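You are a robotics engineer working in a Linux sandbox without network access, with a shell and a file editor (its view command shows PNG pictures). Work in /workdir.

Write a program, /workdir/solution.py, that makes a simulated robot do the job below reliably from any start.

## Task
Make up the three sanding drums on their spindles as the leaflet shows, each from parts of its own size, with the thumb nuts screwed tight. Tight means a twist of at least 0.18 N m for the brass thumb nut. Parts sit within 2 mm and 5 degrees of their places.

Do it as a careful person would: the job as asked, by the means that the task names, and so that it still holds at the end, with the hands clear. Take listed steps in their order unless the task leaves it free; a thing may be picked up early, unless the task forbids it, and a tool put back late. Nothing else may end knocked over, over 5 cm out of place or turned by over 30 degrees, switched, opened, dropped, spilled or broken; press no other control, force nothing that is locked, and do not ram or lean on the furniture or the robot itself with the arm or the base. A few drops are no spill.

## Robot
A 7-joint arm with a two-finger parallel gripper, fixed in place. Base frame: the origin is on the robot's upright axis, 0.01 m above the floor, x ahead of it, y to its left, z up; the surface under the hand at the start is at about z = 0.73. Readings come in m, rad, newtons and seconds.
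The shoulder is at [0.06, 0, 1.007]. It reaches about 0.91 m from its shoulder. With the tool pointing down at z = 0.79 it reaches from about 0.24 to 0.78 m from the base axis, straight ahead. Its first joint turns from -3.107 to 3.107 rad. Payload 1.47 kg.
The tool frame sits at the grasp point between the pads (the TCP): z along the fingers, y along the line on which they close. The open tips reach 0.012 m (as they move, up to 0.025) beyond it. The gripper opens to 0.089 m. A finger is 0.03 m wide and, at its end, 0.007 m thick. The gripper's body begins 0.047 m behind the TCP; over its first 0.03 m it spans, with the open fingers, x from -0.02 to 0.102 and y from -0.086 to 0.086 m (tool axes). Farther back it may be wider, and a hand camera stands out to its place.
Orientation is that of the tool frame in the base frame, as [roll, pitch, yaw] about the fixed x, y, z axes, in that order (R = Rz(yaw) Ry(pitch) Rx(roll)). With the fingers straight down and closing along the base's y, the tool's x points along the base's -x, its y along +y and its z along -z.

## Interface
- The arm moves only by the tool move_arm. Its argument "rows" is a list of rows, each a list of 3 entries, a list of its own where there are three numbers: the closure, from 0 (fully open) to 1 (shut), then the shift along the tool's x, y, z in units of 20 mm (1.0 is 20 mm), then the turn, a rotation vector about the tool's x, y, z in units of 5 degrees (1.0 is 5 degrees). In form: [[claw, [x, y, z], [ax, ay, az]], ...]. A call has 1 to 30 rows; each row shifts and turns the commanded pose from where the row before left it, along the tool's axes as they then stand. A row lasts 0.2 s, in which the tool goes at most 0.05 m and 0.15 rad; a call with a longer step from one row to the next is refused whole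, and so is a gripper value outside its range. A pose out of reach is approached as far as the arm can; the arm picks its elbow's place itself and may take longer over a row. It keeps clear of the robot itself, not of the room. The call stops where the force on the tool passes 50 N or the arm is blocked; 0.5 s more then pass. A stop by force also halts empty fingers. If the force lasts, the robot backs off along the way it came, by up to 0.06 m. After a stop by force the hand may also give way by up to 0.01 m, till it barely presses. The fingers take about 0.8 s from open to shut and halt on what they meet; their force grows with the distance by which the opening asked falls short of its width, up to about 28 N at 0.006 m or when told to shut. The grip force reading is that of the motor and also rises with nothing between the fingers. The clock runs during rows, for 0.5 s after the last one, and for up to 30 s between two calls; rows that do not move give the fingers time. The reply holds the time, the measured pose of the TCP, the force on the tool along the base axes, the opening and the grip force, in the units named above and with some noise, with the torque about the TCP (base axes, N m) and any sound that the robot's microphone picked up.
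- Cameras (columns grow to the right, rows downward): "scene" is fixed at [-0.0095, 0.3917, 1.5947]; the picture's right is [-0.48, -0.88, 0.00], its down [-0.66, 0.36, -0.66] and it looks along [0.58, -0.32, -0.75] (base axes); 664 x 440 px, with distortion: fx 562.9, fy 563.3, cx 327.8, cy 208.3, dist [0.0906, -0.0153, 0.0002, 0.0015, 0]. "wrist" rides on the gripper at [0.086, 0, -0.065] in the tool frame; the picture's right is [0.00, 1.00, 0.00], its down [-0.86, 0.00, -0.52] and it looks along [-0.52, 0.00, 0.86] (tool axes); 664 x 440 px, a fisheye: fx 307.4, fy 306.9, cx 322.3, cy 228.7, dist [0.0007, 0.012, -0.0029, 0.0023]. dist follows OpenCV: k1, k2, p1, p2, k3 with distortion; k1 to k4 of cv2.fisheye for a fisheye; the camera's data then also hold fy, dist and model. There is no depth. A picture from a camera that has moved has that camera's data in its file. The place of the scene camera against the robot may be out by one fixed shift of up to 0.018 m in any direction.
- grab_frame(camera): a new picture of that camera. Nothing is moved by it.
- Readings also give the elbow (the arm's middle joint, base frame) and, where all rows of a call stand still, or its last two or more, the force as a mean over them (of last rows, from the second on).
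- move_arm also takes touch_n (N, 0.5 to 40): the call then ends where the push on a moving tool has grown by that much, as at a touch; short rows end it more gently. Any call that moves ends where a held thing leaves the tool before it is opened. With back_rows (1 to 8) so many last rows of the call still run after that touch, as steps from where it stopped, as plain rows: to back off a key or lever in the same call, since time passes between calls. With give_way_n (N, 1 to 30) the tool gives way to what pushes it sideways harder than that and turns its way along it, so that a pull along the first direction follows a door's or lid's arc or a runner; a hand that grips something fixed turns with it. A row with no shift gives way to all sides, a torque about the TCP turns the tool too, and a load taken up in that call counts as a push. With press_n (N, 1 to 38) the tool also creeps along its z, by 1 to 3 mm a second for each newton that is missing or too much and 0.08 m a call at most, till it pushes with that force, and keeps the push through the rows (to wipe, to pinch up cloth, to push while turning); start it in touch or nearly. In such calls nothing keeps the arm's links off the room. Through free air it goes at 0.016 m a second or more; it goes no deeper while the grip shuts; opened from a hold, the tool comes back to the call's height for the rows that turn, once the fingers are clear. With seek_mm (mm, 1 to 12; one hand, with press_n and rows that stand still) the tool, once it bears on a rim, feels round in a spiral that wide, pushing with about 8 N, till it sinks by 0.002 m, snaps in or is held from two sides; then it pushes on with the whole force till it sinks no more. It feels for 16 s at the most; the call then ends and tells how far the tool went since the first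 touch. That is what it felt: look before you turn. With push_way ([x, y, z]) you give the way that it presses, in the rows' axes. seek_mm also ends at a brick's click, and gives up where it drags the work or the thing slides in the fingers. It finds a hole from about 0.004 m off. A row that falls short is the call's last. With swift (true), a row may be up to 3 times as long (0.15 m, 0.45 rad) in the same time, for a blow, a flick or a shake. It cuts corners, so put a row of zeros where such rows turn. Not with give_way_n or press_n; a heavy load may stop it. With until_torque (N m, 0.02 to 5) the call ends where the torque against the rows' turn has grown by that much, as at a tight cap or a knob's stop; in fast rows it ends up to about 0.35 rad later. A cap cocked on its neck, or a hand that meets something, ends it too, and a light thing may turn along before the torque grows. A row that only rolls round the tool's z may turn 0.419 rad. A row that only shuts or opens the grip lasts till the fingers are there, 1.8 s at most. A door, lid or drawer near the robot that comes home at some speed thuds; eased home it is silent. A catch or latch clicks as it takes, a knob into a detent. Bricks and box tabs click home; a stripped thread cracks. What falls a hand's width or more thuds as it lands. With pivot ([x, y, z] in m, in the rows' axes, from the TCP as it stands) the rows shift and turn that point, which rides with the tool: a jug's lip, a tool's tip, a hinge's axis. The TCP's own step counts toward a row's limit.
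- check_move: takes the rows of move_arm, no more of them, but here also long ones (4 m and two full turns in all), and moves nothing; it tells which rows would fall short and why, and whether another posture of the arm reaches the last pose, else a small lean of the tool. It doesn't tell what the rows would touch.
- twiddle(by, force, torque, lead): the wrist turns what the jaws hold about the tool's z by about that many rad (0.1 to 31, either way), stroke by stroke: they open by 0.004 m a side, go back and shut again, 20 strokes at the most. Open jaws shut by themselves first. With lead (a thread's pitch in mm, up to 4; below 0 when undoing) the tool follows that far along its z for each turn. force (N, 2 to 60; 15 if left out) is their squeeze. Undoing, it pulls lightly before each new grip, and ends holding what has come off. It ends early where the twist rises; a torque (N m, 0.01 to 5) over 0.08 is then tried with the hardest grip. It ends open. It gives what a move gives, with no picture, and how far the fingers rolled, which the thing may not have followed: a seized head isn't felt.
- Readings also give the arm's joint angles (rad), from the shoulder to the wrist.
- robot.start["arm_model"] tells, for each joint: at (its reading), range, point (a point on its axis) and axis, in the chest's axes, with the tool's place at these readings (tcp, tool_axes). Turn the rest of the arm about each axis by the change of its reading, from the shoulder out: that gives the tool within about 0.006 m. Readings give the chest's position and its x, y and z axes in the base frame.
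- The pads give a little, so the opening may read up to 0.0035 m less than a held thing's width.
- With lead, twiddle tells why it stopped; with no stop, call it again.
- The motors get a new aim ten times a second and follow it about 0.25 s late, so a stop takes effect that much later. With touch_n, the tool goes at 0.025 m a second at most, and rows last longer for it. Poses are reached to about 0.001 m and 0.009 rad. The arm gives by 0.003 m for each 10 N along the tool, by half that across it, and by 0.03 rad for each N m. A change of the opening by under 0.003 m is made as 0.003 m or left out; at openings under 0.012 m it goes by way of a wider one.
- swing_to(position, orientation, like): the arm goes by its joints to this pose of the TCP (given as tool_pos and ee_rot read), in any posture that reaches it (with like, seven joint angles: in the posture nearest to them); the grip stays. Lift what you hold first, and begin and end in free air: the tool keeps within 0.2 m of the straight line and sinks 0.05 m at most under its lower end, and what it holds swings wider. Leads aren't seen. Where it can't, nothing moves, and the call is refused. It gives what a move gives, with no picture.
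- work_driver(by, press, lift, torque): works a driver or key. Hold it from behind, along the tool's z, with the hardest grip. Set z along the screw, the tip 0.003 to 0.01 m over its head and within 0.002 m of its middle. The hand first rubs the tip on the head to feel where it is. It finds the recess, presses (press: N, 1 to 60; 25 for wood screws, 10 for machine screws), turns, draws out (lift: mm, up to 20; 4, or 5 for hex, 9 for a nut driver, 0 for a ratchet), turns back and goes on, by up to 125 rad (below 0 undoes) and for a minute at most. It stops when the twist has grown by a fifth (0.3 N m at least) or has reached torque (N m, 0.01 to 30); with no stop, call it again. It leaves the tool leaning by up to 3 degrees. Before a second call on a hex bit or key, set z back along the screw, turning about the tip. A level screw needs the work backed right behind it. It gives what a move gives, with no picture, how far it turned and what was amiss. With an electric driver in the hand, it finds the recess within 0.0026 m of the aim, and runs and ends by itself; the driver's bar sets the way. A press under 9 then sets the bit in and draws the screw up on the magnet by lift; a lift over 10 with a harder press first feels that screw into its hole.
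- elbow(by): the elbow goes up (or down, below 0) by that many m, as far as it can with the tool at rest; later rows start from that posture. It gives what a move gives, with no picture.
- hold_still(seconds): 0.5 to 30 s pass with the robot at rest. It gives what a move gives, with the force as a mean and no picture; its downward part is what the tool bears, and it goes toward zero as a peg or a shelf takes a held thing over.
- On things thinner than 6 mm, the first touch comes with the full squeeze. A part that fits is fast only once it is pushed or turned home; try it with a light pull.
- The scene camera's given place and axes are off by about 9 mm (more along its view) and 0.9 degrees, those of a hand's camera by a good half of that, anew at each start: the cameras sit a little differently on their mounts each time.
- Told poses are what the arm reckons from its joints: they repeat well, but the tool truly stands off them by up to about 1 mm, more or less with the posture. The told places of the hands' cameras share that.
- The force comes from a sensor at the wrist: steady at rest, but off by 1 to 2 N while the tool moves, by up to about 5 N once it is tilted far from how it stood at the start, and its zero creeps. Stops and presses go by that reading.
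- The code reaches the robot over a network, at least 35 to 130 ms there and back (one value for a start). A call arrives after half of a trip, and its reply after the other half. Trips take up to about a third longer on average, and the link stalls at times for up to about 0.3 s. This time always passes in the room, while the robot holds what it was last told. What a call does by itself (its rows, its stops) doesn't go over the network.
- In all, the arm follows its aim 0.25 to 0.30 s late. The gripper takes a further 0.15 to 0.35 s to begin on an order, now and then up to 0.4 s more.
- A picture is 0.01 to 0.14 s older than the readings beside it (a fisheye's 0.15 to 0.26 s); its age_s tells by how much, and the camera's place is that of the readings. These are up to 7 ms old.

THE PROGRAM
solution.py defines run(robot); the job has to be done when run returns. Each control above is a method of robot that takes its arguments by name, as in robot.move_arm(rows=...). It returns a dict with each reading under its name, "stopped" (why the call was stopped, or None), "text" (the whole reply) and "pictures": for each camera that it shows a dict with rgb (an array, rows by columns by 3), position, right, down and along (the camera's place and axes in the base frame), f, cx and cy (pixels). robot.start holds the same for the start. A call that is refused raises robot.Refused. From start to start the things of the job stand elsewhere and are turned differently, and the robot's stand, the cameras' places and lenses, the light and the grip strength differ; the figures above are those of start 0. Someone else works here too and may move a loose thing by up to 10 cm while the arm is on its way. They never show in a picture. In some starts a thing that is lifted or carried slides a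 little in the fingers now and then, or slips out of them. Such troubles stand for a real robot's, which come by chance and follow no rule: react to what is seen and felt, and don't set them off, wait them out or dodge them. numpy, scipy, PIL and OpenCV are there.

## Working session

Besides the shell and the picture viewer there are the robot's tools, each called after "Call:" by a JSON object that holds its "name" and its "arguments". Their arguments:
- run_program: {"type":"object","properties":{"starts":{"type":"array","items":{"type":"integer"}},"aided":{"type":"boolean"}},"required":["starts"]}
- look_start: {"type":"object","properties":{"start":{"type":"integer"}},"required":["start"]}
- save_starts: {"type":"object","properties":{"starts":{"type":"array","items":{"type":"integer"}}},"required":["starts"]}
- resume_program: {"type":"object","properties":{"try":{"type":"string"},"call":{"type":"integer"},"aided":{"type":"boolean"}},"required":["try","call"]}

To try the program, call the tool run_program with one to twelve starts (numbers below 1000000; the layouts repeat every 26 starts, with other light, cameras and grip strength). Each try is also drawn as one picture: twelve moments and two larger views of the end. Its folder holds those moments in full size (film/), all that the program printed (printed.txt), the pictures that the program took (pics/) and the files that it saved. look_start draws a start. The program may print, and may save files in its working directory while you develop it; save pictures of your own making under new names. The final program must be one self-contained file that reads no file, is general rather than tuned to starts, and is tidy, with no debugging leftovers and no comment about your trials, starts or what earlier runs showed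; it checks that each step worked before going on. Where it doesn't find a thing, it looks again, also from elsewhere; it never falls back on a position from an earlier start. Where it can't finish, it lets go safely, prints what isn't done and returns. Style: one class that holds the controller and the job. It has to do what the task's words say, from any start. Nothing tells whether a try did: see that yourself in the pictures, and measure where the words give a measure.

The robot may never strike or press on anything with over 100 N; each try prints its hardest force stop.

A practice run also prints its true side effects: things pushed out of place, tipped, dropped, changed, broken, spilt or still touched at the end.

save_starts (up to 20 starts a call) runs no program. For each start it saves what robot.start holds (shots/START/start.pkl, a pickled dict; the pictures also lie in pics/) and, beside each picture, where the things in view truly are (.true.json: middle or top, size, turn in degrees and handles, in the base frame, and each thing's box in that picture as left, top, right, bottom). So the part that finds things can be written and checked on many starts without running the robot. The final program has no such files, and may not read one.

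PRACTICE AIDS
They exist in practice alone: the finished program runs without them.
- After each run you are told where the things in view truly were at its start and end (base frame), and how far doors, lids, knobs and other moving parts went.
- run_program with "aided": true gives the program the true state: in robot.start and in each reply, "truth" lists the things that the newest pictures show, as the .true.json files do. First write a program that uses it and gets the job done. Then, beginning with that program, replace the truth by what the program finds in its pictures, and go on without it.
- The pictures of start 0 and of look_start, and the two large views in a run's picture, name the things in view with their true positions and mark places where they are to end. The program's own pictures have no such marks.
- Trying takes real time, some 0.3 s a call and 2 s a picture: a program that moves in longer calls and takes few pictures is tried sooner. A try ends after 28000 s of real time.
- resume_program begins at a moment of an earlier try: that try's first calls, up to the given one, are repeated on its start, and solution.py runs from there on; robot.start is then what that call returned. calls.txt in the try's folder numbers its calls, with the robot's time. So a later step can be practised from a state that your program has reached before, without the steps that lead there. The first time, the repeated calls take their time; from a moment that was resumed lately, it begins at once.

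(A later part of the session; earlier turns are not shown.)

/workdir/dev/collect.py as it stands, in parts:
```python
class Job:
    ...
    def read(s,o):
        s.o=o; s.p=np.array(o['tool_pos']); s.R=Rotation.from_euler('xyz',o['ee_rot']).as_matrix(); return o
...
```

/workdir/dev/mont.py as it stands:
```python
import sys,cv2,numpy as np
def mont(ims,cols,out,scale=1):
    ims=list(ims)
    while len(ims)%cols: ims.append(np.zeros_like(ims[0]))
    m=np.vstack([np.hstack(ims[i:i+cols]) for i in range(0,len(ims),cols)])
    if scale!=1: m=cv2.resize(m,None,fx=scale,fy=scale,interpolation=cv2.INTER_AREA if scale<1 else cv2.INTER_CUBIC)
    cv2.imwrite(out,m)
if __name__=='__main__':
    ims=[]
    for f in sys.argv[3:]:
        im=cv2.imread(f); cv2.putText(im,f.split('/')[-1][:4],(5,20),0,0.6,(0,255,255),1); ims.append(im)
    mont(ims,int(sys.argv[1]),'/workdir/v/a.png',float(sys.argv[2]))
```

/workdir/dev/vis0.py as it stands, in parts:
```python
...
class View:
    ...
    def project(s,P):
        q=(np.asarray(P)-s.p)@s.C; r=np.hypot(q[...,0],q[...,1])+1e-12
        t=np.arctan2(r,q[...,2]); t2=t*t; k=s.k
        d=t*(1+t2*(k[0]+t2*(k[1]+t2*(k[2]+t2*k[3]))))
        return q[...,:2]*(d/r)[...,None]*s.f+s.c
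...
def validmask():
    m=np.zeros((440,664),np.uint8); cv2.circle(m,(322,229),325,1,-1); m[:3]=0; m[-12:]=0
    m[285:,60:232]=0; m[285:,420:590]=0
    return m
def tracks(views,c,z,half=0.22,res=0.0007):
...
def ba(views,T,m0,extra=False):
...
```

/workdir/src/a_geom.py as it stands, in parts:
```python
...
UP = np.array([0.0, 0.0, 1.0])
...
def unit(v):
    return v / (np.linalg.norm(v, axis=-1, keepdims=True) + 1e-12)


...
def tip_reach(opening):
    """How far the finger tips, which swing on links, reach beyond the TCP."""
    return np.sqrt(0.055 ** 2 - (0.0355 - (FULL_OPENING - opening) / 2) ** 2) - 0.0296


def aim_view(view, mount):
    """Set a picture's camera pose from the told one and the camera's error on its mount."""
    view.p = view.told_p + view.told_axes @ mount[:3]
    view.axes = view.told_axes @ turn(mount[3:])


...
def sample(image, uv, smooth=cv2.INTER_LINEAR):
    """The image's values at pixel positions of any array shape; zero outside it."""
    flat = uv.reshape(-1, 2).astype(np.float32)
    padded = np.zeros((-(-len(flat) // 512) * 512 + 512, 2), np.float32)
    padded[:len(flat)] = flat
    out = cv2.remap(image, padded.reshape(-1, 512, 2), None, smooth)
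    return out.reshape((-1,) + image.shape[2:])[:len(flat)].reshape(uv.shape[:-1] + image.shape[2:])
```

Call:
{"name": "run_program", "arguments": {"starts": [10,12,24], "aided": true}}

```text
start 10: the program ran to its end; ended at 66 s after 52 calls; force stops 0; side effects: none; picture: runs/006_start10/film.png
truly, at the start (base frame, m): small flange middle [0.735, -0.002, 0.74], turned -161.0 degrees; small rubber drum middle [0.614, 0.186, 0.759], turned -62.0 degrees; small sanding sleeve middle [0.694, -0.159, 0.758], turned 129.0 degrees; small washer middle [0.7, -0.006, 0.751], turned -83.0 degrees; medium flange middle [0.548, 0.247, 0.74], turned 102.0 degrees; medium rubber drum middle [0.376, 0.172, 0.759], turned 90.0 degrees; medium sanding sleeve middle [0.874, -0.268, 0.758], turned -14.0 degrees; medium washer middle [0.708, -0.071, 0.751], turned -83.0 degrees; large flange middle [0.635, 0.357, 0.74], turned -74.0 degrees; large rubber drum middle [0.775, 0.283, 0.759], turned 148.0 degrees; large sanding sleeve middle [0.702, -0.252, 0.758], turned 112.0 degrees; large washer middle [0.692, 0.063, 0.751], turned -83.0 degrees; brass thumb nut middle [0.422, -0.111, 0.743], turned -3.0 degrees; brass thumb nut middle [0.481, -0.064, 0.743], turned 73.0 degrees; brass thumb nut middle [0.486, -0.154, 0.743], turned 135.0 degrees; steel spacer middle [0.475, 0.421, 0.743], turned -83.0 degrees
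truly, at the end (base frame, m): small flange middle [0.735, -0.002, 0.74], turned -161.0 degrees; small rubber drum middle [0.614, 0.186, 0.759], turned -62.0 degrees; small sanding sleeve middle [0.694, -0.159, 0.758], turned 129.0 degrees; small washer middle [0.7, -0.006, 0.751], turned -83.0 degrees; medium flange middle [0.548, 0.247, 0.74], turned 102.0 degrees; medium rubber drum middle [0.376, 0.172, 0.759], turned 90.0 degrees; medium sanding sleeve middle [0.874, -0.268, 0.758], turned -14.0 degrees; medium washer middle [0.708, -0.071, 0.751], turned -83.0 degrees; large flange middle [0.635, 0.357, 0.74], turned -74.0 degrees; large rubber drum middle [0.775, 0.283, 0.759], turned 148.0 degrees; large sanding sleeve middle [0.702, -0.252, 0.758], turned 112.0 degrees; large washer middle [0.692, 0.063, 0.751], turned -83.0 degrees; brass thumb nut middle [0.422, -0.111, 0.743], turned -3.0 degrees; brass thumb nut middle [0.481, -0.064, 0.743], turned 73.0 degrees; brass thumb nut middle [0.486, -0.154, 0.743], turned 135.0 degrees; sanding drum leaflet middle [0.885, -0.003, 0.869], turned -81.0 degrees
swing [0.2 0.  0. ] [0.354, -0.267, -0.482, 1.984, -0.175, 1.0, 0.129] 4.8
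travel [ 0.5 -0.9  0. ] [-0.04, -0.571, -0.604, 2.368, -0.452, 0.944, 0.344] 8.4
travel [-0.7  0.4  1.5] [-0.07, 0.461, -0.778, 1.471, 0.41, 0.998, -0.232] 12.5
travel [ 0.1 -1.  -0.1] [0.187, 0.443, -0.679, 1.463, 0.349, 0.99, -0.197] 16.5
travel [0.3 0.1 0.3] [0.44, 0.417, -0.572, 1.466, 0.288, 0.979, -0.166] 19.7
travel [-0.1 -0.5  0.1] [0.686, 0.394, -0.459, 1.473, 0.222, 0.965, -0.126] 23.0
travel [-0.2  0.3  1.1] [0.887, 0.377, -0.295, 1.471, 0.14, 0.962, -0.08] 26.4
travel [ 0.2 -0.2 -0.2] [1.007, -0.476, -0.232, 2.388, -0.155, 0.874, 0.122] 30.5
travel [ 1.4  0.7 -0.3] [0.717, -0.504, -0.41, 2.381, -0.281, 0.89, 0.213] 33.7
travel [-1.   0.4 -0.1] [0.407, -0.56, -0.56, 2.375, -0.414, 0.934, 0.321] 37.1
t: 38.2
tool_pos: [0.465, -0.1074, 1.0397]
ee_rot: [3.141, -0.349, -0.258]
force: [0.0, 0.1, -0.3]
moment: [-0.01, 0.0, 0.0]
opening: 0.0888
gripper_force: 0.1
joint angles: [0.314, -0.532, -0.487, 2.381, -0.349, 0.915, 0.272]
elbow: [-0.036, -0.057, 1.2831]
out of reach, approached as far as the arm can: row 1
chest position: [0.0001, -0.0, 1.0072]
chest axes: [[1.0, 0.0, 0.0], [0.0, 1.0, 0.0], [0.0, 0.0, 1.0]]
travel [ 0.9 -0.4 -0.1] [0.272, 0.342, -0.314, 1.848, 0.131, 0.97, 2.51] 44.1
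travel [-1.  -0.1 -1. ] [0.154, 0.328, -0.182, 1.855, 0.073, 0.965, 1.555] 48.6
travel [-0.2 -0.8  0.1] [0.059, 0.326, -0.077, 1.85, 0.028, 0.969, 0.775] 52.0
travel [-0.1  0.4  0. ] [-0.031, 0.325, 0.026, 1.852, -0.014, 0.965, 0.014] 55.4
travel [ 0.9 -0.3  0.3] [-0.127, 0.33, 0.131, 1.847, -0.047, 0.969, -0.766] 58.9
travel [ 0.2 -0.1  0.2] [-0.222, 0.333, 0.236, 1.848, -0.093, 0.97, -1.536] 62.2
travel [-0.   0.   0.1] [-0.346, 0.346, 0.374, 1.85, -0.15, 0.974, -2.503] 66.0

start 12: the program ran to its end; ended at 70 s after 52 calls; force stops 0; side effects: none; picture: runs/006_start12/film.png
truly, at the start (base frame, m): small flange middle [0.378, -0.045, 0.75], turned -124.0 degrees; small rubber drum middle [0.72, 0.082, 0.769], turned 43.0 degrees; small sanding sleeve middle [0.511, -0.536, 0.768], turned 147.0 degrees; small washer middle [0.661, -0.232, 0.761], turned -98.0 degrees; medium flange middle [0.416, -0.119, 0.75], turned 139.0 degrees; medium rubber drum middle [0.612, 0.018, 0.769], turned 165.0 degrees; medium sanding sleeve middle [0.481, -0.217, 0.768], turned -16.0 degrees; medium washer middle [0.652, -0.277, 0.761], turned -101.0 degrees; large flange middle [0.482, 0.187, 0.75], turned 171.0 degrees; large rubber drum middle [0.849, 0.018, 0.769], turned 26.0 degrees; large sanding sleeve middle [0.393, -0.506, 0.768], turned 22.0 degrees; large washer middle [0.677, -0.144, 0.761], turned -101.0 degrees; brass thumb nut middle [0.501, -0.411, 0.753], turned 136.0 degrees; brass thumb nut middle [0.613, -0.635, 0.753], turned -25.0 degrees; brass thumb nut middle [0.612, -0.359, 0.753], turned 86.0 degrees
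truly, at the end (base frame, m): small flange middle [0.378, -0.045, 0.75], turned -124.0 degrees; small rubber drum middle [0.72, 0.082, 0.769], turned 43.0 degrees; small sanding sleeve middle [0.511, -0.536, 0.768], turned 147.0 degrees; small washer middle [0.661, -0.232, 0.761], turned -98.0 degrees; medium flange middle [0.416, -0.119, 0.75], turned 139.0 degrees; medium rubber drum middle [0.612, 0.018, 0.769], turned 165.0 degrees; medium sanding sleeve middle [0.481, -0.217, 0.768], turned -16.0 degrees; medium washer middle [0.652, -0.277, 0.761], turned -101.0 degrees; large flange middle [0.482, 0.187, 0.75], turned 171.0 degrees; large rubber drum middle [0.849, 0.018, 0.769], turned 26.0 degrees; large sanding sleeve middle [0.393, -0.506, 0.768], turned 22.0 degrees; large washer middle [0.677, -0.144, 0.761], turned -101.0 degrees; brass thumb nut middle [0.501, -0.411, 0.753], turned 136.0 degrees; brass thumb nut middle [0.613, -0.635, 0.753], turned -25.0 degrees; brass thumb nut middle [0.612, -0.359, 0.753], turned 86.0 degrees; sanding drum leaflet middle [0.822, -0.258, 0.878], turned -103.0 degrees
swing [-0.   0.2 -0.4] [0.389, -0.274, -0.511, 1.988, -0.188, 0.998, 0.134] 5.1
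travel [-0.8  0.7  1.1] [-0.264, -0.635, -0.698, 2.361, -0.553, 0.995, 0.435] 9.7
travel [0.1 0.4 0.1] [-0.321, 0.525, -0.946, 1.463, 0.532, 1.03, -0.295] 13.3
travel [-0.2  0.7 -0.8] [-0.037, 0.497, -0.871, 1.464, 0.469, 1.018, -0.262] 16.6
travel [-1.3  0.2  1.4] [0.23, 0.457, -0.777, 1.473, 0.41, 0.998, -0.237] 20.0
travel [-0.   0.   0.1] [0.48, 0.44, -0.667, 1.463, 0.339, 0.991, -0.192] 24.1
travel [-0.3 -0.5  0.3] [0.733, 0.412, -0.562, 1.471, 0.281, 0.976, -0.161] 27.6
travel [ 0.5 -0.2  0.3] [0.867, -0.51, -0.415, 2.381, -0.293, 0.897, 0.223] 31.3
travel [-0.3  1.7 -0.5] [0.565, -0.559, -0.572, 2.37, -0.415, 0.939, 0.325] 35.5
travel [-1.6  0.8  0.2] [0.232, -0.635, -0.695, 2.363, -0.555, 0.993, 0.436] 39.0
t: 40.6
tool_pos: [0.4013, -0.2432, 1.0398]
ee_rot: [3.14, -0.349, -0.625]
force: [0.5, 0.3, 0.4]
moment: [-0.04, 0.09, -0.03]
opening: 0.089
gripper_force: 0.1
joint angles: [-0.354, -0.48, -0.227, 2.391, -0.161, 0.876, 0.131]
elbow: [-0.028, 0.0199, 1.291]
out of reach, approached as far as the arm can: row 1
chest position: [-0.0002, -0.0001, 1.0069]
chest axes: [[1.0, 0.0, 0.0], [0.0, 1.0, 0.0], [0.0, 0.0, 1.0]]
travel [ 0.  -0.6  0.6] [-0.391, 0.335, 0.024, 1.836, -0.012, 0.965, 2.602] 47.4
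travel [-0.3 -0.2  0.4] [-0.49, 0.34, 0.134, 1.831, -0.054, 0.976, 1.635] 51.3
travel [-0.2 -0.  -0.4] [-0.569, 0.347, 0.225, 1.831, -0.094, 0.976, 0.864] 55.0
travel [-0.1  0.5  0.4] [-0.695, 0.358, 0.365, 1.831, -0.147, 0.979, 0.103] 58.5
travel [-0.3 -0.1 -0.8] [-0.782, 0.372, 0.464, 1.831, -0.195, 0.981, -0.67] 62.0
travel [-0.5 -0.3  0.1] [-0.904, 0.4, 0.607, 1.827, -0.271, 0.997, -1.415] 65.5
travel [ 0.  -1.   0.6] [-1.056, 0.454, 0.791, 1.822, -0.379, 1.019, -2.344] 69.4

start 24: the program ran to its end; ended at 68 s after 52 calls; force stops 0; side effects: none; picture: runs/006_start24/film.png
truly, at the start (base frame, m): small flange middle [0.533, -0.195, 0.751], turned 110.0 degrees; small rubber drum middle [0.568, -0.361, 0.77], turned -177.0 degrees; small sanding sleeve middle [0.152, -0.616, 0.769], turned -101.0 degrees; small washer middle [0.452, -0.597, 0.762], turned -143.0 degrees; medium flange middle [0.498, -0.333, 0.751], turned -58.0 degrees; medium rubber drum middle [0.496, -0.24, 0.77], turned 44.0 degrees; medium sanding sleeve middle [0.234, -0.718, 0.769], turned -173.0 degrees; medium washer middle [0.391, -0.643, 0.762], turned -144.0 degrees; large flange middle [0.711, -0.44, 0.751], turned -107.0 degrees; large rubber drum middle [0.381, -0.293, 0.77], turned -15.0 degrees; large sanding sleeve middle [0.152, -0.856, 0.769], turned 62.0 degrees; large washer middle [0.508, -0.554, 0.762], turned -143.0 degrees; brass thumb nut middle [0.263, -0.466, 0.754], turned 171.0 degrees; brass thumb nut middle [0.063, -0.675, 0.754], turned 68.0 degrees; brass thumb nut middle [0.211, -0.515, 0.754], turned 180.0 degrees
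truly, at the end (base frame, m): small flange middle [0.533, -0.195, 0.751], turned 110.0 degrees; small rubber drum middle [0.568, -0.361, 0.77], turned -177.0 degrees; small sanding sleeve middle [0.152, -0.616, 0.769], turned -101.0 degrees; small washer middle [0.452, -0.597, 0.762], turned -143.0 degrees; medium flange middle [0.498, -0.333, 0.751], turned -58.0 degrees; medium rubber drum middle [0.496, -0.24, 0.77], turned 44.0 degrees; medium sanding sleeve middle [0.234, -0.718, 0.769], turned -173.0 degrees; medium washer middle [0.391, -0.643, 0.762], turned -144.0 degrees; large flange middle [0.711, -0.44, 0.751], turned -107.0 degrees; large rubber drum middle [0.381, -0.293, 0.77], turned -15.0 degrees; large sanding sleeve middle [0.152, -0.856, 0.769], turned 62.0 degrees; large washer middle [0.508, -0.554, 0.762], turned -143.0 degrees; brass thumb nut middle [0.263, -0.466, 0.754], turned 171.0 degrees; brass thumb nut middle [0.063, -0.675, 0.754], turned 68.0 degrees; brass thumb nut middle [0.211, -0.515, 0.754], turned 180.0 degrees; sanding drum leaflet middle [0.579, -0.728, 0.879], turned -141.0 degrees
swing [ 0.3 -0.1 -0.1] [0.353, -0.271, -0.48, 1.99, -0.175, 0.995, 0.126] 4.5
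travel [-0.6  1.1  1.3] [-0.677, -0.761, -0.827, 2.342, -0.724, 1.094, 0.553] 10.7
travel [-0.6 -0.7 -0.7] [0.7, -0.627, -2.018, 1.436, -0.698, 1.103, 0.38] 14.3
travel [-0.7  0.7  0.3] [0.99, -0.667, -1.943, 1.436, -0.75, 1.127, 0.401] 17.8
travel [-0.2  0.1 -0.6] [1.314, -0.686, -1.915, 1.435, -0.787, 1.141, 0.414] 21.3
travel [ 0.5 -0.4  0.9] [1.632, -0.719, -1.871, 1.422, -0.827, 1.168, 0.435] 24.6
travel [ 0.3 -0.3 -0.2] [1.951, -0.747, -1.836, 1.421, -0.866, 1.187, 0.447] 27.9
travel [ 0.  -0.1  0. ] [0.909, -0.817, -0.871, 2.332, -0.799, 1.148, 0.614] 31.4
travel [-0.   0.  -0.5] [0.539, -0.941, -0.918, 2.318, -0.915, 1.255, 0.691] 34.8
travel [-0.8  0.1 -0.4] [0.147, -1.058, -0.932, 2.306, -1.018, 1.368, 0.768] 38.1
t: 39.9
tool_pos: [0.196, -0.3969, 1.0395]
ee_rot: [-3.14, -0.351, -1.244]
force: [0.5, 0.1, -0.6]
moment: [-0.02, 0.05, -0.03]
opening: 0.0889
gripper_force: 0.0
joint angles: [-0.705, -0.524, -0.459, 2.384, -0.325, 0.902, 0.255]
elbow: [-0.036, 0.0509, 1.2839]
out of reach, approached as far as the arm can: row 1
chest position: [0.0, -0.0001, 1.0069]
chest axes: [[1.0, 0.0, 0.0], [0.0, 1.0, 0.0], [0.0, 0.0, 1.0]]
travel [ 0.2 -0.3  0.5] [-0.698, 0.609, -0.391, 1.461, 0.243, 1.121, 2.457] 45.8
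travel [-0.3 -0.2  0.1] [-0.846, 0.579, -0.188, 1.477, 0.115, 1.093, 1.534] 49.8
travel [ 0.   0.2 -0.4] [-0.942, 0.578, -0.065, 1.468, 0.044, 1.1, 0.777] 53.3
travel [0.1 0.2 0.4] [-1.03, 0.574, 0.056, 1.471, -0.042, 1.096, 0.023] 56.8
travel [ 0.1 -0.   0.2] [-1.159, 0.583, 0.222, 1.475, -0.138, 1.096, -0.721] 60.3
travel [0.1 0.1 0.3] [-1.25, 0.606, 0.346, 1.459, -0.215, 1.121, -1.473] 63.8
travel [-0.3  0.1  0.2] [-1.389, 0.637, 0.539, 1.468, -0.344, 1.129, -2.405] 67.8
```

```bash
cd /workdir; cd runs/006_start10/pics; python3 /workdir/dev/mont.py 3 1 $(ls *wrist.png | sed -n '2p;3p;4p;5p;6p;7p;8p;10p;15p')
```

```text
(no output)
```

View /workdir/v/a.png

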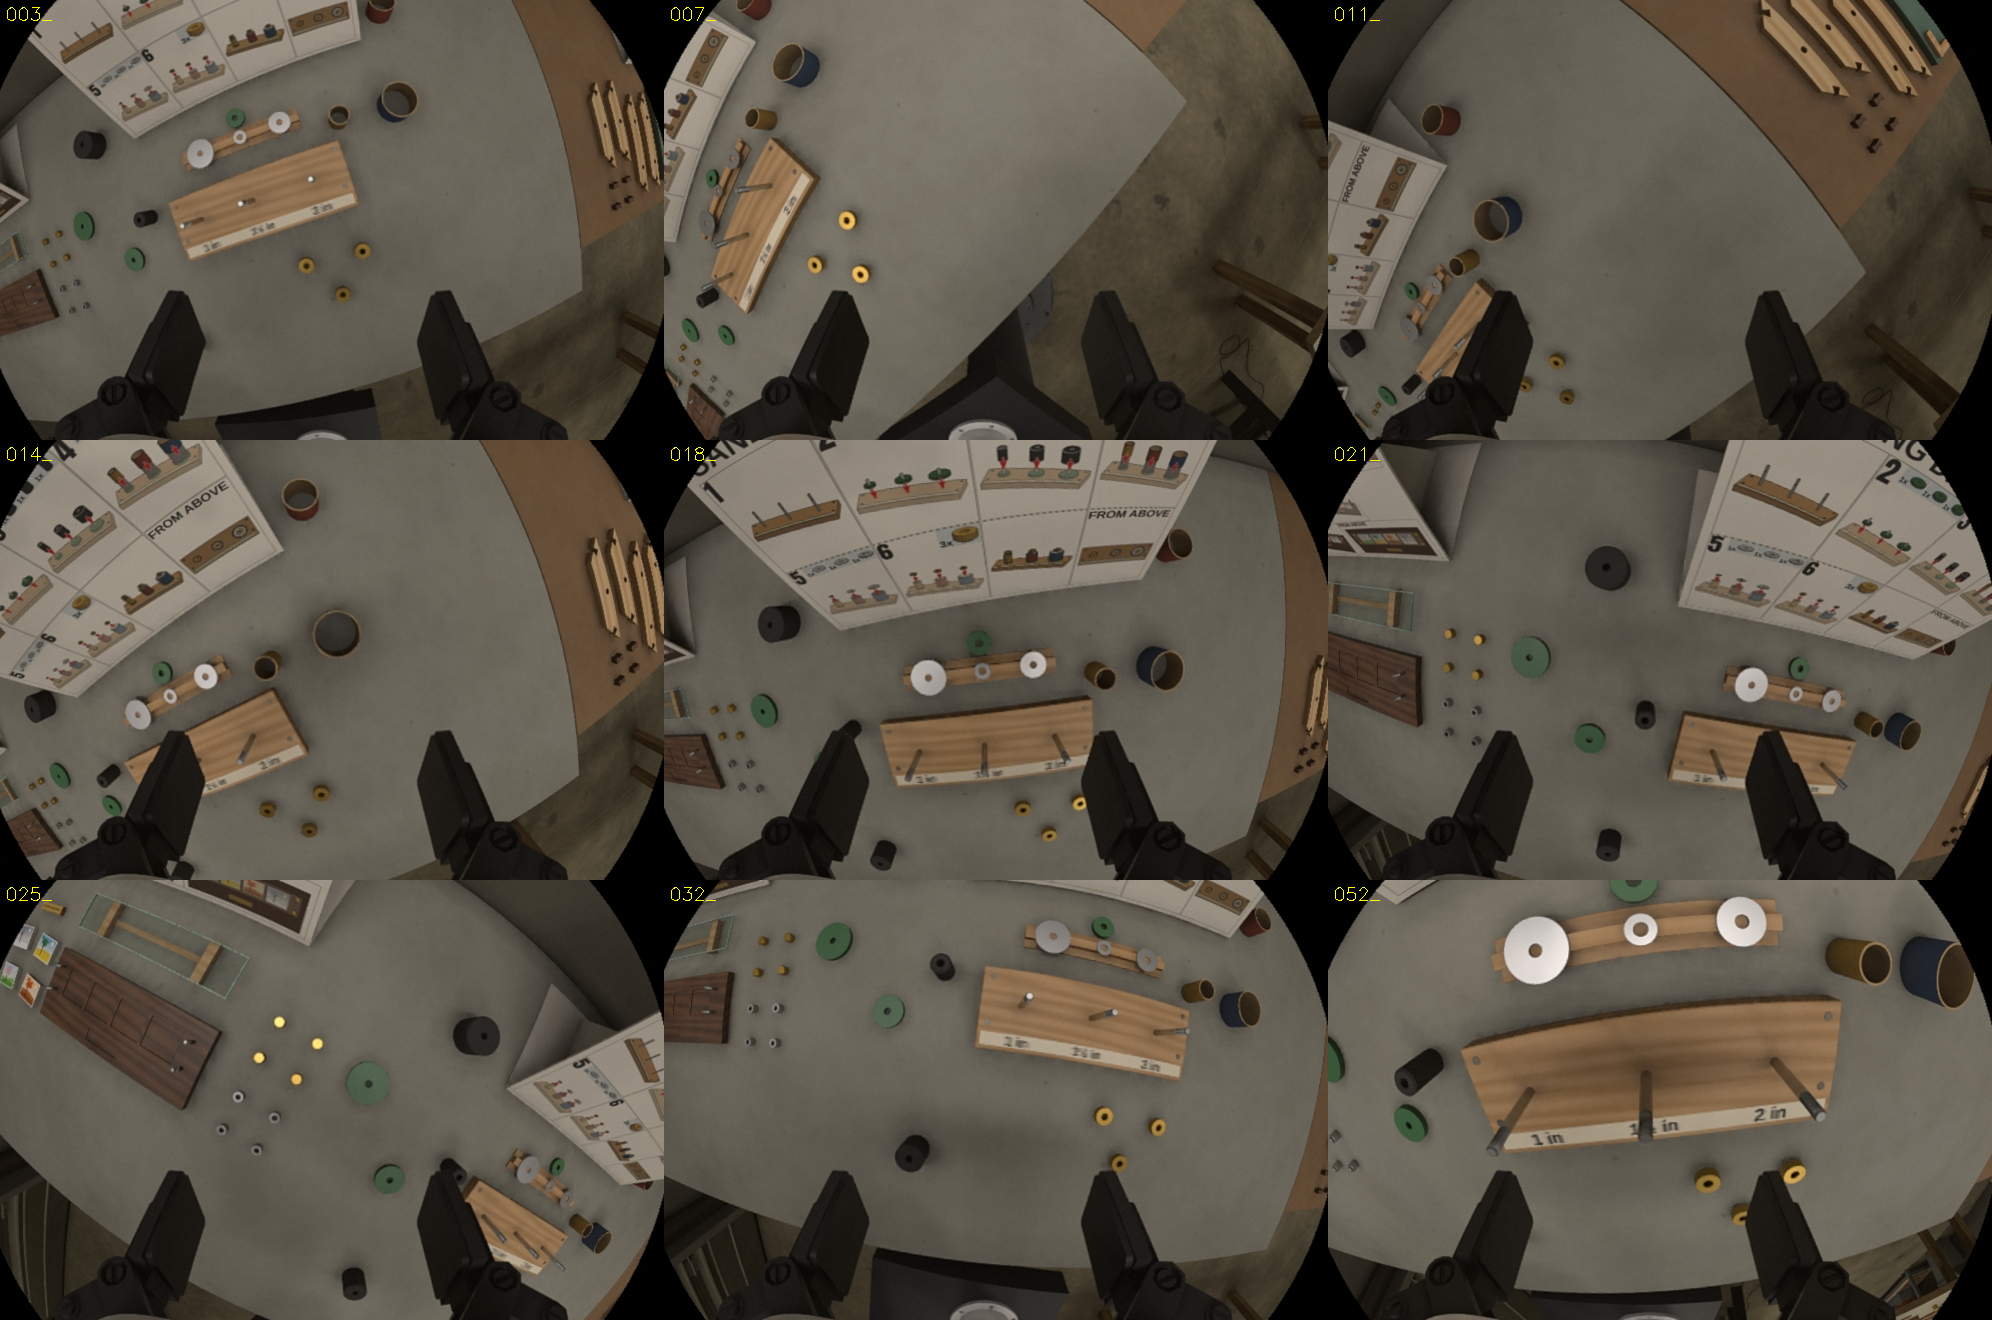

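```bash
cd /workdir; python3 - <<'EOF'
import sys; sys.path.insert(0,'dev')
from vis0 import *
from mont import mont
for st in (12,24,10):
    L=pickle.load(open(f'runs/006_start{st}/log.pkl','rb'))
    V=[View(o['pictures']['wrist'],np.zeros(6)) for t,o,r in L]
    c=np.array(L[-1][2]['tool_pos'][:2]); z0=min(t['foot_top_z'][0] for t in L[0][1]['truth'])
    T=tracks(V,c,z0+0.018)
    m,X=ba(V,T,np.zeros(6))
    T=tracks(V,c,z0+0.018)
    m,X=ba(V,T,m); m,X=ba(V,T,m,True)
    h=X[:,2]-z0; zb=np.median(h[(h>0.0165)&(h<0.023)]); print(z0,zb,np.sort(h).round(4)[::8])
    np.save(f'dev/m{st}.npy',m)
    print([t for t in L[4][1]['truth'] if 'leaf' in t['name']])
def orth(v,c,a,z,hx,hy,res):
    U,W=np.meshgrid(np.arange(-hx,hx,res),np.arange(hy,-hy,-res))
    ex=np.array([np.cos(a),np.sin(a)]); ey=np.array([-ex[1],ex[0]])
    P=c+U[...,None]*ex+W[...,None]*ey
    uv=v.project(np.dstack([P,np.full_like(U,z)])).astype(np.float32)
    im=cv2.remap(v.rgb,uv,None,cv2.INTER_CUBIC).astype(float); im[cv2.remap(validmask(),uv,None,0)==0]=np.nan
    return im
im=np.nanmedian([orth(v,c,np.radians(-83),z0+zb,0.18,0.13,0.00025) for v in V[-7:]],0)
im=np.clip(np.nan_to_num(im)*1.3,0,255).astype(np.uint8)[:,:,::-1].copy()
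cv2.imwrite('v/a.png',im[:800])
EOF
```

```text
n 211 1254 med 0.21941818945752278 [ 5.9003  3.3379 -3.8514 -6.5428  0.6388  6.5519] sd [0.0436 0.2126 0.2254 0.4148 0.1556 0.1545]
n 212 1335 med 0.22521929126706525 [ 5.8601  3.4363 -3.931  -6.3004  0.8115  6.6301] sd [0.0427 0.1981 0.215  0.3819 0.1532 0.1522]
n 212 1335 med 0.1544626856641556 [ 6.2859  3.0647 -3.5339 -6.9722 -0.355   6.179 ] sd [0.1406 0.3088 0.5034 0.4045 0.3201 0.3804]
[[-0.15  0.1  -0.11 -0.22 -0.34 -0.1   0.06  0.16 -0.06 -0.01  0.1   0.24  0.34 -0.14 -0.    0.17 -0.05]
 [-0.19 -0.2  -0.11 -0.13  0.14  0.07  0.08  0.   -0.32 -0.35 -0.09 -0.04  0.28  0.17  0.35  0.23  0.08]
 [-0.05  0.14 -0.12 -0.1   0.04 -0.41 -0.1   0.03  0.32  0.1   0.17  0.01 -0.14 -0.05 -0.12  0.15  0.14]]
0.746 0.021967168090100908 [0.0007 0.0031 0.007  0.0086 0.0125 0.0133 0.0139 0.0143 0.016  0.0164 0.0166 0.0168 0.0171 0.0173 0.0216 0.0218 0.0219 0.022  0.022  0.022  0.0221 0.0221 0.0221 0.0222 0.0223 0.0232 0.045 ]
[{'name': 'sanding drum leaflet', 'centre': [0.822, -0.258, 0.878], 'size': [0.42, 0.193, 0.265], 'yaw': -103.0, 'tilt': 0, 'foot_top_z': [0.746, 1.011]}]
n 207 1148 med 0.17168108648214492 [1.1802 1.8771 1.1677 0.8517 6.8296 8.7476] sd [0.0387 0.1734 0.202  0.3223 0.1429 0.1491]
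n 210 1218 med 0.1887277924979773 [1.1885 2.0041 1.038  1.1223 6.7822 8.6893] sd [0.037  0.1729 0.1952 0.324  0.1343 0.1405]
n 210 1218 med 0.12078230651036384 [1.3388 2.2054 0.7829 1.5354 6.3824 8.6159] sd [0.129  0.2852 0.4928 0.3586 0.2632 0.3202]
[[-0.01  0.24 -0.06 -0.12 -0.12  0.02  0.13 -0.25 -0.11 -0.13 -0.17  0.21  0.2   0.05 -0.02  0.1   0.04]
 [-0.21 -0.22  0.03 -0.29 -0.05 -0.09  0.01 -0.04  0.14  0.23  0.1  -0.01  0.05  0.16  0.08  0.06  0.06]
 [ 0.16  0.48 -0.04 -0.14 -0.23 -0.12 -0.17  0.34 -0.05  0.02  0.02  0.02 -0.12 -0.15 -0.13  0.15 -0.02]]
0.747 0.022100952723919653 [-0.001   0.0014  0.0024  0.0037  0.0089  0.0128  0.0136  0.0139  0.0142  0.0148  0.0149  0.0158  0.0168  0.0171  0.0183  0.0216  0.0218  0.0219  0.022   0.0221  0.0222  0.0222  0.0222  0.0222
  0.0223  0.0223  0.0318]
[{'name': 'sanding drum leaflet', 'centre': [0.579, -0.728, 0.879], 'size': [0.42, 0.193, 0.265], 'yaw': -141.0, 'tilt': 0, 'foot_top_z': [0.747, 1.012]}]
n 220 1303 med 0.19022908271404687 [ 5.45   -0.7211 -1.6893 -7.6161  1.3139  7.9976] sd [0.0414 0.1838 0.1982 0.3476 0.1431 0.1417]
n 220 1345 med 0.20166558903018686 [ 5.4454 -0.6783 -1.759  -7.5392  1.2867  8.059 ] sd [0.0405 0.1827 0.1957 0.3469 0.1368 0.1404]
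n 220 1345 med 0.12350481360072091 [ 6.0122 -0.8914 -1.5389 -8.0337 -0.1735  7.517 ] sd [0.1358 0.3037 0.4998 0.3793 0.2986 0.4012]
[[-0.13 -0.   -0.01  0.06  0.05 -0.03 -0.   -0.07 -0.02  0.17  0.11  0.23  0.2  -0.08 -0.19 -0.24 -0.05]
 [-0.26 -0.21 -0.02 -0.2  -0.12 -0.13  0.   -0.29 -0.43 -0.19  0.03  0.26  0.29  0.45  0.41  0.23  0.18]
 [-0.11  0.15 -0.03 -0.09 -0.22 -0.1  -0.    0.25 -0.09  0.2  -0.01 -0.2  -0.19 -0.01 -0.01  0.16  0.29]]
0.736 0.022608961981285036 [0.0009 0.0023 0.0032 0.0081 0.0121 0.0143 0.0146 0.0152 0.0153 0.0154 0.0164 0.017  0.0176 0.0178 0.0179 0.02   0.0224 0.0225 0.0226 0.0227 0.0228 0.0228 0.0228 0.0229 0.0229 0.023  0.0239 0.0456]
[{'name': 'sanding drum leaflet', 'centre': [0.885, -0.003, 0.869], 'size': [0.42, 0.193, 0.265], 'yaw': -81.0, 'tilt': 0, 'foot_top_z': [0.736, 1.001]}]
```

View /workdir/v/a.png

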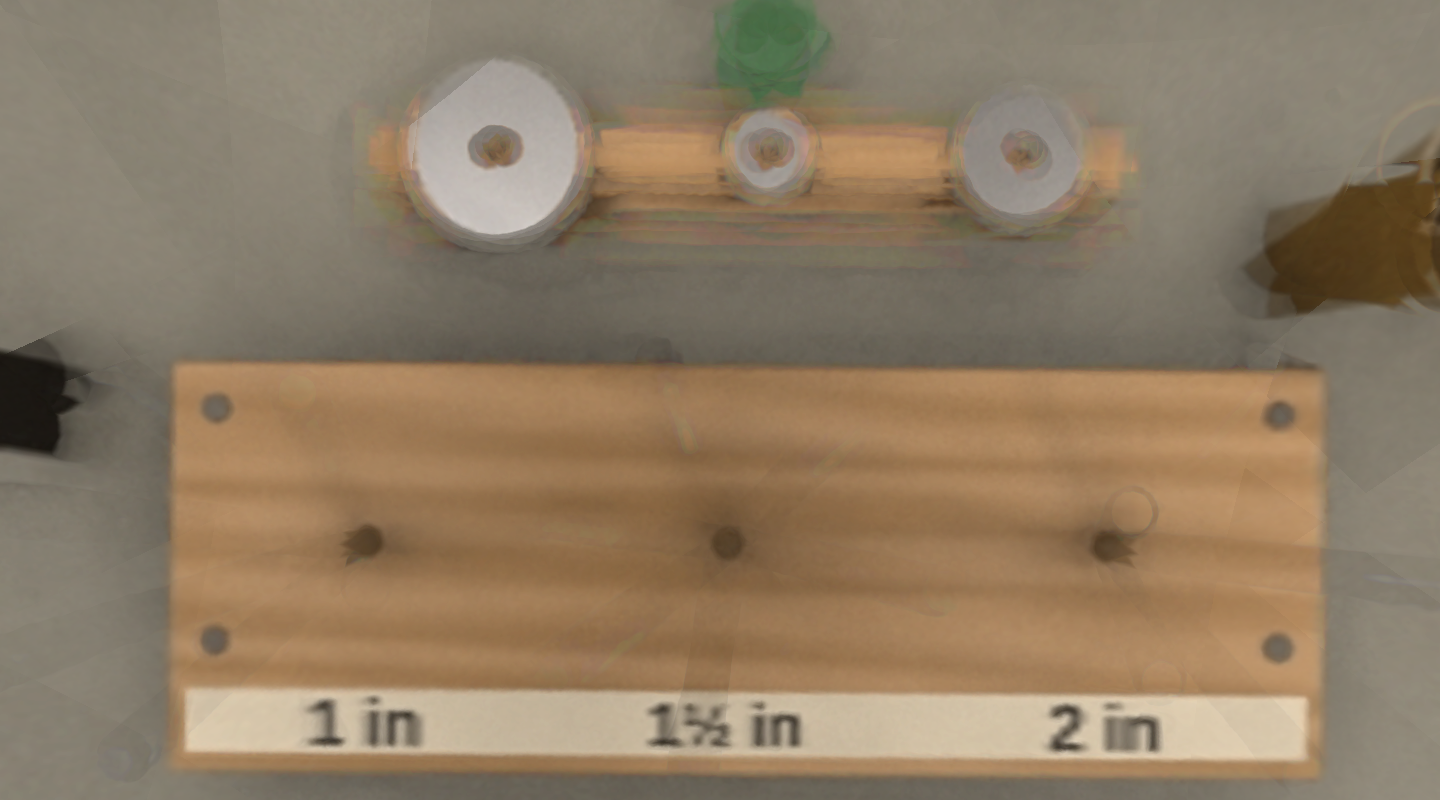

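```bash
cd /workdir; cat > src/b_vision.py <<'EOF'


def hand_boxes(opening):
    """The hand as boxes in the tool frame: ((x0, x1), (y0, y1), (z0, z1)), fingers first."""
    t, y = tip_reach(opening), opening / 2
    finger = [((-0.015, 0.015), (y, y + 0.007), (t - 0.018, t)),
              ((-0.016, 0.016), (y, y + 0.013), (t - 0.042, t - 0.016)),
              ((-0.016, 0.016), (y, y + 0.024), (t - 0.052, t - 0.033)),
              ((-0.016, 0.016), (y, y + 0.035), (t - 0.062, t - 0.046)),
              ((-0.016, 0.016), (y, y + 0.045), (-0.100, t - 0.055))]
    other = [(x, (-b, -a), z) for x, (a, b), z in finger]
    body = [((-0.021, 0.021), (-0.052, 0.052), (-0.077, -0.047)),
            ((-0.060, 0.042), (-0.058, 0.058), (-0.160, -0.077)),
            ((0.066, 0.108), (-0.021, 0.021), (-0.100, -0.055)),
            ((0.040, 0.080), (-0.010, 0.010), (-0.130, -0.085)),
            ((-0.045, 0.045), (-0.045, 0.045), (-0.300, -0.160))]
    return np.array(finger + other + body)


def mask_hand(view, margin):
    """Mark the pixels that lie in the lens's circle and are not hidden by the hand."""
    rows, cols = view.rgb.shape[:2]
    hidden = np.ones((rows, cols), np.uint8)
    cv2.circle(hidden, (cols // 2, rows // 2), cols // 2 - 6, 0, -1)
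    hand = np.zeros_like(hidden)
    for box in hand_boxes(view.opening)[:11]:
        corners = np.stack(np.meshgrid(*[np.linspace(a, b, 3) for a, b in box]), -1).reshape(-1, 3)
        uv = project(view, view.tool_p + corners @ view.tool_axes.T)
        cv2.fillConvexPoly(hand, cv2.convexHull(np.round(uv).astype(np.int32)), 1)
    hidden |= cv2.dilate(hand, np.ones((2 * margin + 1, 2 * margin + 1), np.uint8))
    hidden[:3] = hidden[-3:] = 1
    view.clear = 1 - hidden


def circle(centre, u, v, r, angles):
    """Points on a circle with their tangents and outward directions, shape (n, 3, 3)."""
    c, s = np.cos(angles)[:, None], np.sin(angles)[:, None]
    return np.stack([centre + r * (c * u + s * v), c * v - s * u, c * u + s * v], 1)


def line(a, b, outward, n):
    t = (np.arange(n)[:, None] + 0.5) / n
    return np.stack([a + t * (b - a), np.tile(unit(b - a), (n, 1)), np.tile(outward, (n, 1))], 1)


def rectangle(centre, u, v, half_u, half_v, n_u, n_v):
    sides = [line(centre + s * half_v * v - half_u * u, centre + s * half_v * v + half_u * u, s * v, n_u)
             for s in (-1, 1)]
    ends = [line(centre + s * half_u * u - half_v * v, centre + s * half_u * u + half_v * v, s * u, n_v)
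            for s in (-1, 1)]
    return np.concatenate(sides + ends)


def image_normals(view, contour):
    """Where a contour lies in a picture, and its outward normals there."""
    points = contour[:, 0]
    uv = project(view, points)
    along = unit(project(view, points + 1e-4 * contour[:, 1]) - uv)
    normal = np.stack([-along[:, 1], along[:, 0]], -1)
    outward = project(view, points + 1e-4 * contour[:, 2]) - uv
    return uv, normal * np.where((normal * outward).sum(1) < 0, -1, 1)[:, None]


def find_edges(view, contour, reach, inside=None):
    """Look across a contour for the sharpest change of colour, or fall of the map `inside`.

    Gives the edge pixels, the normals, which points are in view and which have an edge.
    """
    uv, normal = image_normals(view, contour)
    steps = np.arange(-reach - 1.0, reach + 1.01, 0.5)
    across = uv[:, None] + steps[:, None] * normal[:, None]
    seen = sample(view.clear, across, cv2.INTER_NEAREST).all(1)
    if inside is None:
        profile = sample(view.tone, across, cv2.INTER_CUBIC)
        change = profile[:, 2:] - profile[:, :-2]
        grey = change.mean(2, keepdims=True)
        slope = np.linalg.norm(grey + 2.0 * (change - grey), axis=2)
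        floor = 0.015 + 0.03 * profile.mean((1, 2))
    else:
        profile = sample(inside, across)
        slope, floor = profile[:, :-2] - profile[:, 2:], 0.1
    best = slope.argmax(1)
    at = np.clip(best, 1, slope.shape[1] - 2)
    a, b, c = (slope[np.arange(len(at)), at + k] for k in (-1, 0, 1))
    shift = steps[at + 1] + 0.25 * (c - a) / np.maximum(2 * b - a - c, 1e-6)
    return uv + shift[:, None] * normal, normal, seen, seen & (best == at) & (b > floor)


def ramp(x, low, high):
    return np.clip((x - low) / (high - low), 0, 1).astype(np.float32)


def table_colour(rgb):
    """The colour of the grey table: that of the most common tint in the picture."""
    pixels = cv2.blur(rgb, (5, 5))[::4, ::4].reshape(-1, 3).astype(np.float32)
    pixels = pixels[pixels.mean(1) > 0.6 * np.percentile(pixels.mean(1), 70)] + 1
    tint = np.log(pixels[:, [0, 2]] / pixels[:, 1:2])
    greyish = tint[:, 0] - tint[:, 1] < np.percentile(tint[:, 0] - tint[:, 1], 15) + 0.12
    return np.median(pixels[greyish], 0)


def make_view(picture, tool_p, tool_axes, opening, mount, margin):
    axes = np.array([picture["right"], picture["down"], picture["along"]], float).T
    view = Record(rgb=np.ascontiguousarray(picture["rgb"], np.uint8),
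                  told_p=np.array(picture["position"], float),
                  told_axes=Rotation.from_matrix(axes).as_matrix(),
                  focal=np.array([picture["f"], picture["fy"]], float),
                  centre=np.array([picture["cx"], picture["cy"]], float),
                  dist=np.array(picture["dist"], float),
                  tool_p=tool_p, tool_axes=tool_axes, opening=opening, maps={})
    view.tone = cv2.GaussianBlur(view.rgb.astype(np.float32) / table_colour(view.rgb), (0, 0), 0.7)
    aim_view(view, mount)
    mask_hand(view, margin)
    return view
EOF
cat > dev/lib.py <<'EOF'
import sys,pickle,glob,json,os
sys.path.insert(0,'/workdir/dev')
from mont import mont
for f in sorted(glob.glob('/workdir/src/*.py')): exec(compile(open(f).read(),f,'exec'))
np.set_printoptions(precision=4,suppress=True,linewidth=200)
def load_log(path,mount=np.zeros(6),margin=25):
    L=pickle.load(open(path,'rb')); V=[]
    for t,o,r in L:
        v=make_view(o['pictures']['wrist'],np.array(r['tool_pos']),Rotation.from_euler('xyz',r['ee_rot']).as_matrix(),r['opening'],mount,margin); v.tag=t; v.truth=o.get('truth',[]); V.append(v)
    return V
def truth_of(st):
    T={}
    for c in ('scene','wrist'):
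        for t in json.load(open(f'/workdir/shots/{st%26}/pics/000_{c}.true.json'))['things']: T[(t['name'],tuple(t['centre']))]=t
    return list(T.values())
def show(v,contours=(),scale=2,gain=150,mask=False):
    im=cv2.resize(np.clip(v.tone[:,:,::-1]*gain,0,255).astype(np.uint8),None,fx=scale,fy=scale,interpolation=cv2.INTER_CUBIC)
    if mask:
        cs,_=cv2.findContours(cv2.resize(v.clear,None,fx=scale,fy=scale,interpolation=0),cv2.RETR_LIST,1); cv2.drawContours(im,cs,-1,(255,0,255),1)
    for c in contours:
        for u in (project(v,c[:,0])+0.5)*scale-0.5:
            if np.abs(u).max()<1e4: cv2.circle(im,tuple(np.round(u).astype(int)),1,(0,0,255),-1)
    return im
EOF
python3 - <<'EOF'
exec(open('/workdir/dev/lib.py').read())
# free-dimension fit of the board
names='hx hy sx sy1 sy2 sr lx ly lh x0 x1 x2 y rs rt top rtip'.split()
d0=np.array([144,51,133,40,-18,3.7,140.5,-38.5,8,-95.3,-4.8,90.2,6.3,3.5,4,76,3.2])/1000
def contour(b,d,v,topz):
    D=dict(zip(names,d)); c=np.array([b[0],b[1],b[2]]); u=np.array([np.cos(b[3]),np.sin(b[3]),0]); w=np.cross(UP,u)
    C=[rectangle(c,u,w,D['hx'],D['hy'],16,8),rectangle(c+D['ly']*w,u,w,D['lx'],D['lh'],24,3)]
    A=np.arange(12)*np.pi/6
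    for sx in(-1,1):
        for sy in('sy1','sy2'): C.append(circle(c+sx*D['sx']*u+D[sy]*w,u,w,D['sr'],A))
    for x in('x0','x1','x2'):
        f=c+D[x]*u+D['y']*w; e=unit((v.p-f)*[1,1,0]); s=np.cross(UP,e)
        for k in(-1,1):
            C.append(line(f+k*D['rs']*s+0.005*UP,f+k*D['rs']*s+0.045*UP,k*s,8))
            C.append(line(f+k*D['rt']*s+0.058*UP,f+k*D['rt']*s+0.072*UP,k*s,8))
        C.append(circle(f+D['top']*UP,u,w,D['rtip'],A))
    return np.concatenate(C)
for st,yaw in ((12,-101),(24,-143),(10,-83.3)):
    m=np.load(f'/workdir/dev/m{st}.npy'); V=load_log(f'/workdir/runs/006_start{st}/log.pkl',m,4)
    z0=min(t['foot_top_z'][0] for t in V[0].truth)
    g=np.arange(-0.2,0.2,0.001); c=V[-1].tool_p; X,Y=np.meshgrid(c[0]+g,c[1]+g); P=np.dstack([X,Y,X*0+z0+0.022])
    W=np.median([sample((v.tone[...,0]-v.tone[...,2]),project(v,P)) for v in V[-7:]],0)>0.15
    W=cv2.morphologyEx(ndimage.binary_fill_holes(W).astype(np.uint8),cv2.MORPH_OPEN,np.ones((35,35)))
    (x,y),(a,b_),an=cv2.minAreaRect(cv2.findNonZero(W)); an=an if a>b_ else an+90; an=yaw+(an-yaw+90)%180-90
    b=np.array([c[0]-0.2+x/1000,c[1]-0.2+y/1000,z0+0.022,np.radians(an)])
    x=np.r_[b,m,d0,np.zeros(3*len(V))]; n=len(d0)
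    for reach in (6,4,3,2,2,2):
        E=[]
        def setv(x,i): aim_view(V[i],x[4:10]); V[i].p=V[i].p+x[10+n+3*i:13+n+3*i]
        for i,v in enumerate(V): setv(x,i); E.append(find_edges(v,contour(x[:4],x[10:10+n],v,0),reach))
        def res(x):
            r=[]
            for i,(v,(uv,nn,seen,ok)) in enumerate(zip(V,E)):
                setv(x,i); r.append((((project(v,contour(x[:4],x[10:10+n],v,0)[:,0])-uv)*nn).sum(1))[ok])
            return np.r_[np.concatenate(r),np.repeat(x[10+n:]/0.0003*0.1,20)]
        r=least_squares(res,x,loss='cauchy',f_scale=0.15*reach,x_scale=1e-3,max_nfev=5); x=r.x
    print(st,x[:4],x[2]-z0,x[4:10]*1000,np.median(abs(r.fun))); print(dict(zip(names,(x[10:10+n]*1000).round(2).tolist())))
v=V[-2]; res(x)
cv2.imwrite('/workdir/v/a.png',show(v,[contour(x[:4],x[10:10+n],v,0)],2.5,130,True))
EOF
```

```text
12 [ 0.5573 -0.1876  0.768  -1.7644] 0.02200000000000002 [ 6.2859  3.0647 -3.5339 -6.9722 -0.355   6.179 ] 0.6618646457443133
{'hx': 144.0, 'hy': 51.0, 'sx': 133.0, 'sy1': 40.0, 'sy2': -18.0, 'sr': 3.7, 'lx': 140.5, 'ly': -38.5, 'lh': 8.0, 'x0': -95.3, 'x1': -4.8, 'x2': 90.2, 'y': 6.3, 'rs': 3.5, 'rt': 4.0, 'top': 76.0, 'rtip': 3.2}
24 [ 0.3913 -0.5085  0.7688 -2.4878] 0.021814735196293178 [1.2725 2.1542 0.665  1.3888 6.6311 8.6172] 0.12667050371091754
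{'hx': 144.21, 'hy': 50.95, 'sx': 133.07, 'sy1': 39.61, 'sy2': -18.39, 'sr': 3.63, 'lx': 140.35, 'ly': -38.46, 'lh': 8.12, 'x0': -95.03, 'x1': -5.05, 'x2': 90.0, 'y': 6.72, 'rs': 3.92, 'rt': 3.9, 'top': 74.68, 'rtip': 2.95}
10 [ 0.5955 -0.0129  0.7588 -1.457 ] 0.022756795854192324 [ 5.9381 -0.7407 -1.9973 -7.882  -0.0574  7.9418] 0.10397878835379168
{'hx': 144.2, 'hy': 48.76, 'sx': 133.06, 'sy1': 37.45, 'sy2': -20.6, 'sr': 3.62, 'lx': 140.32, 'ly': -40.63, 'lh': 8.13, 'x0': -94.95, 'x1': -4.9, 'x2': 90.11, 'y': 4.51, 'rs': 3.91, 'rt': 3.88, 'top': 74.61, 'rtip': 2.94}
```

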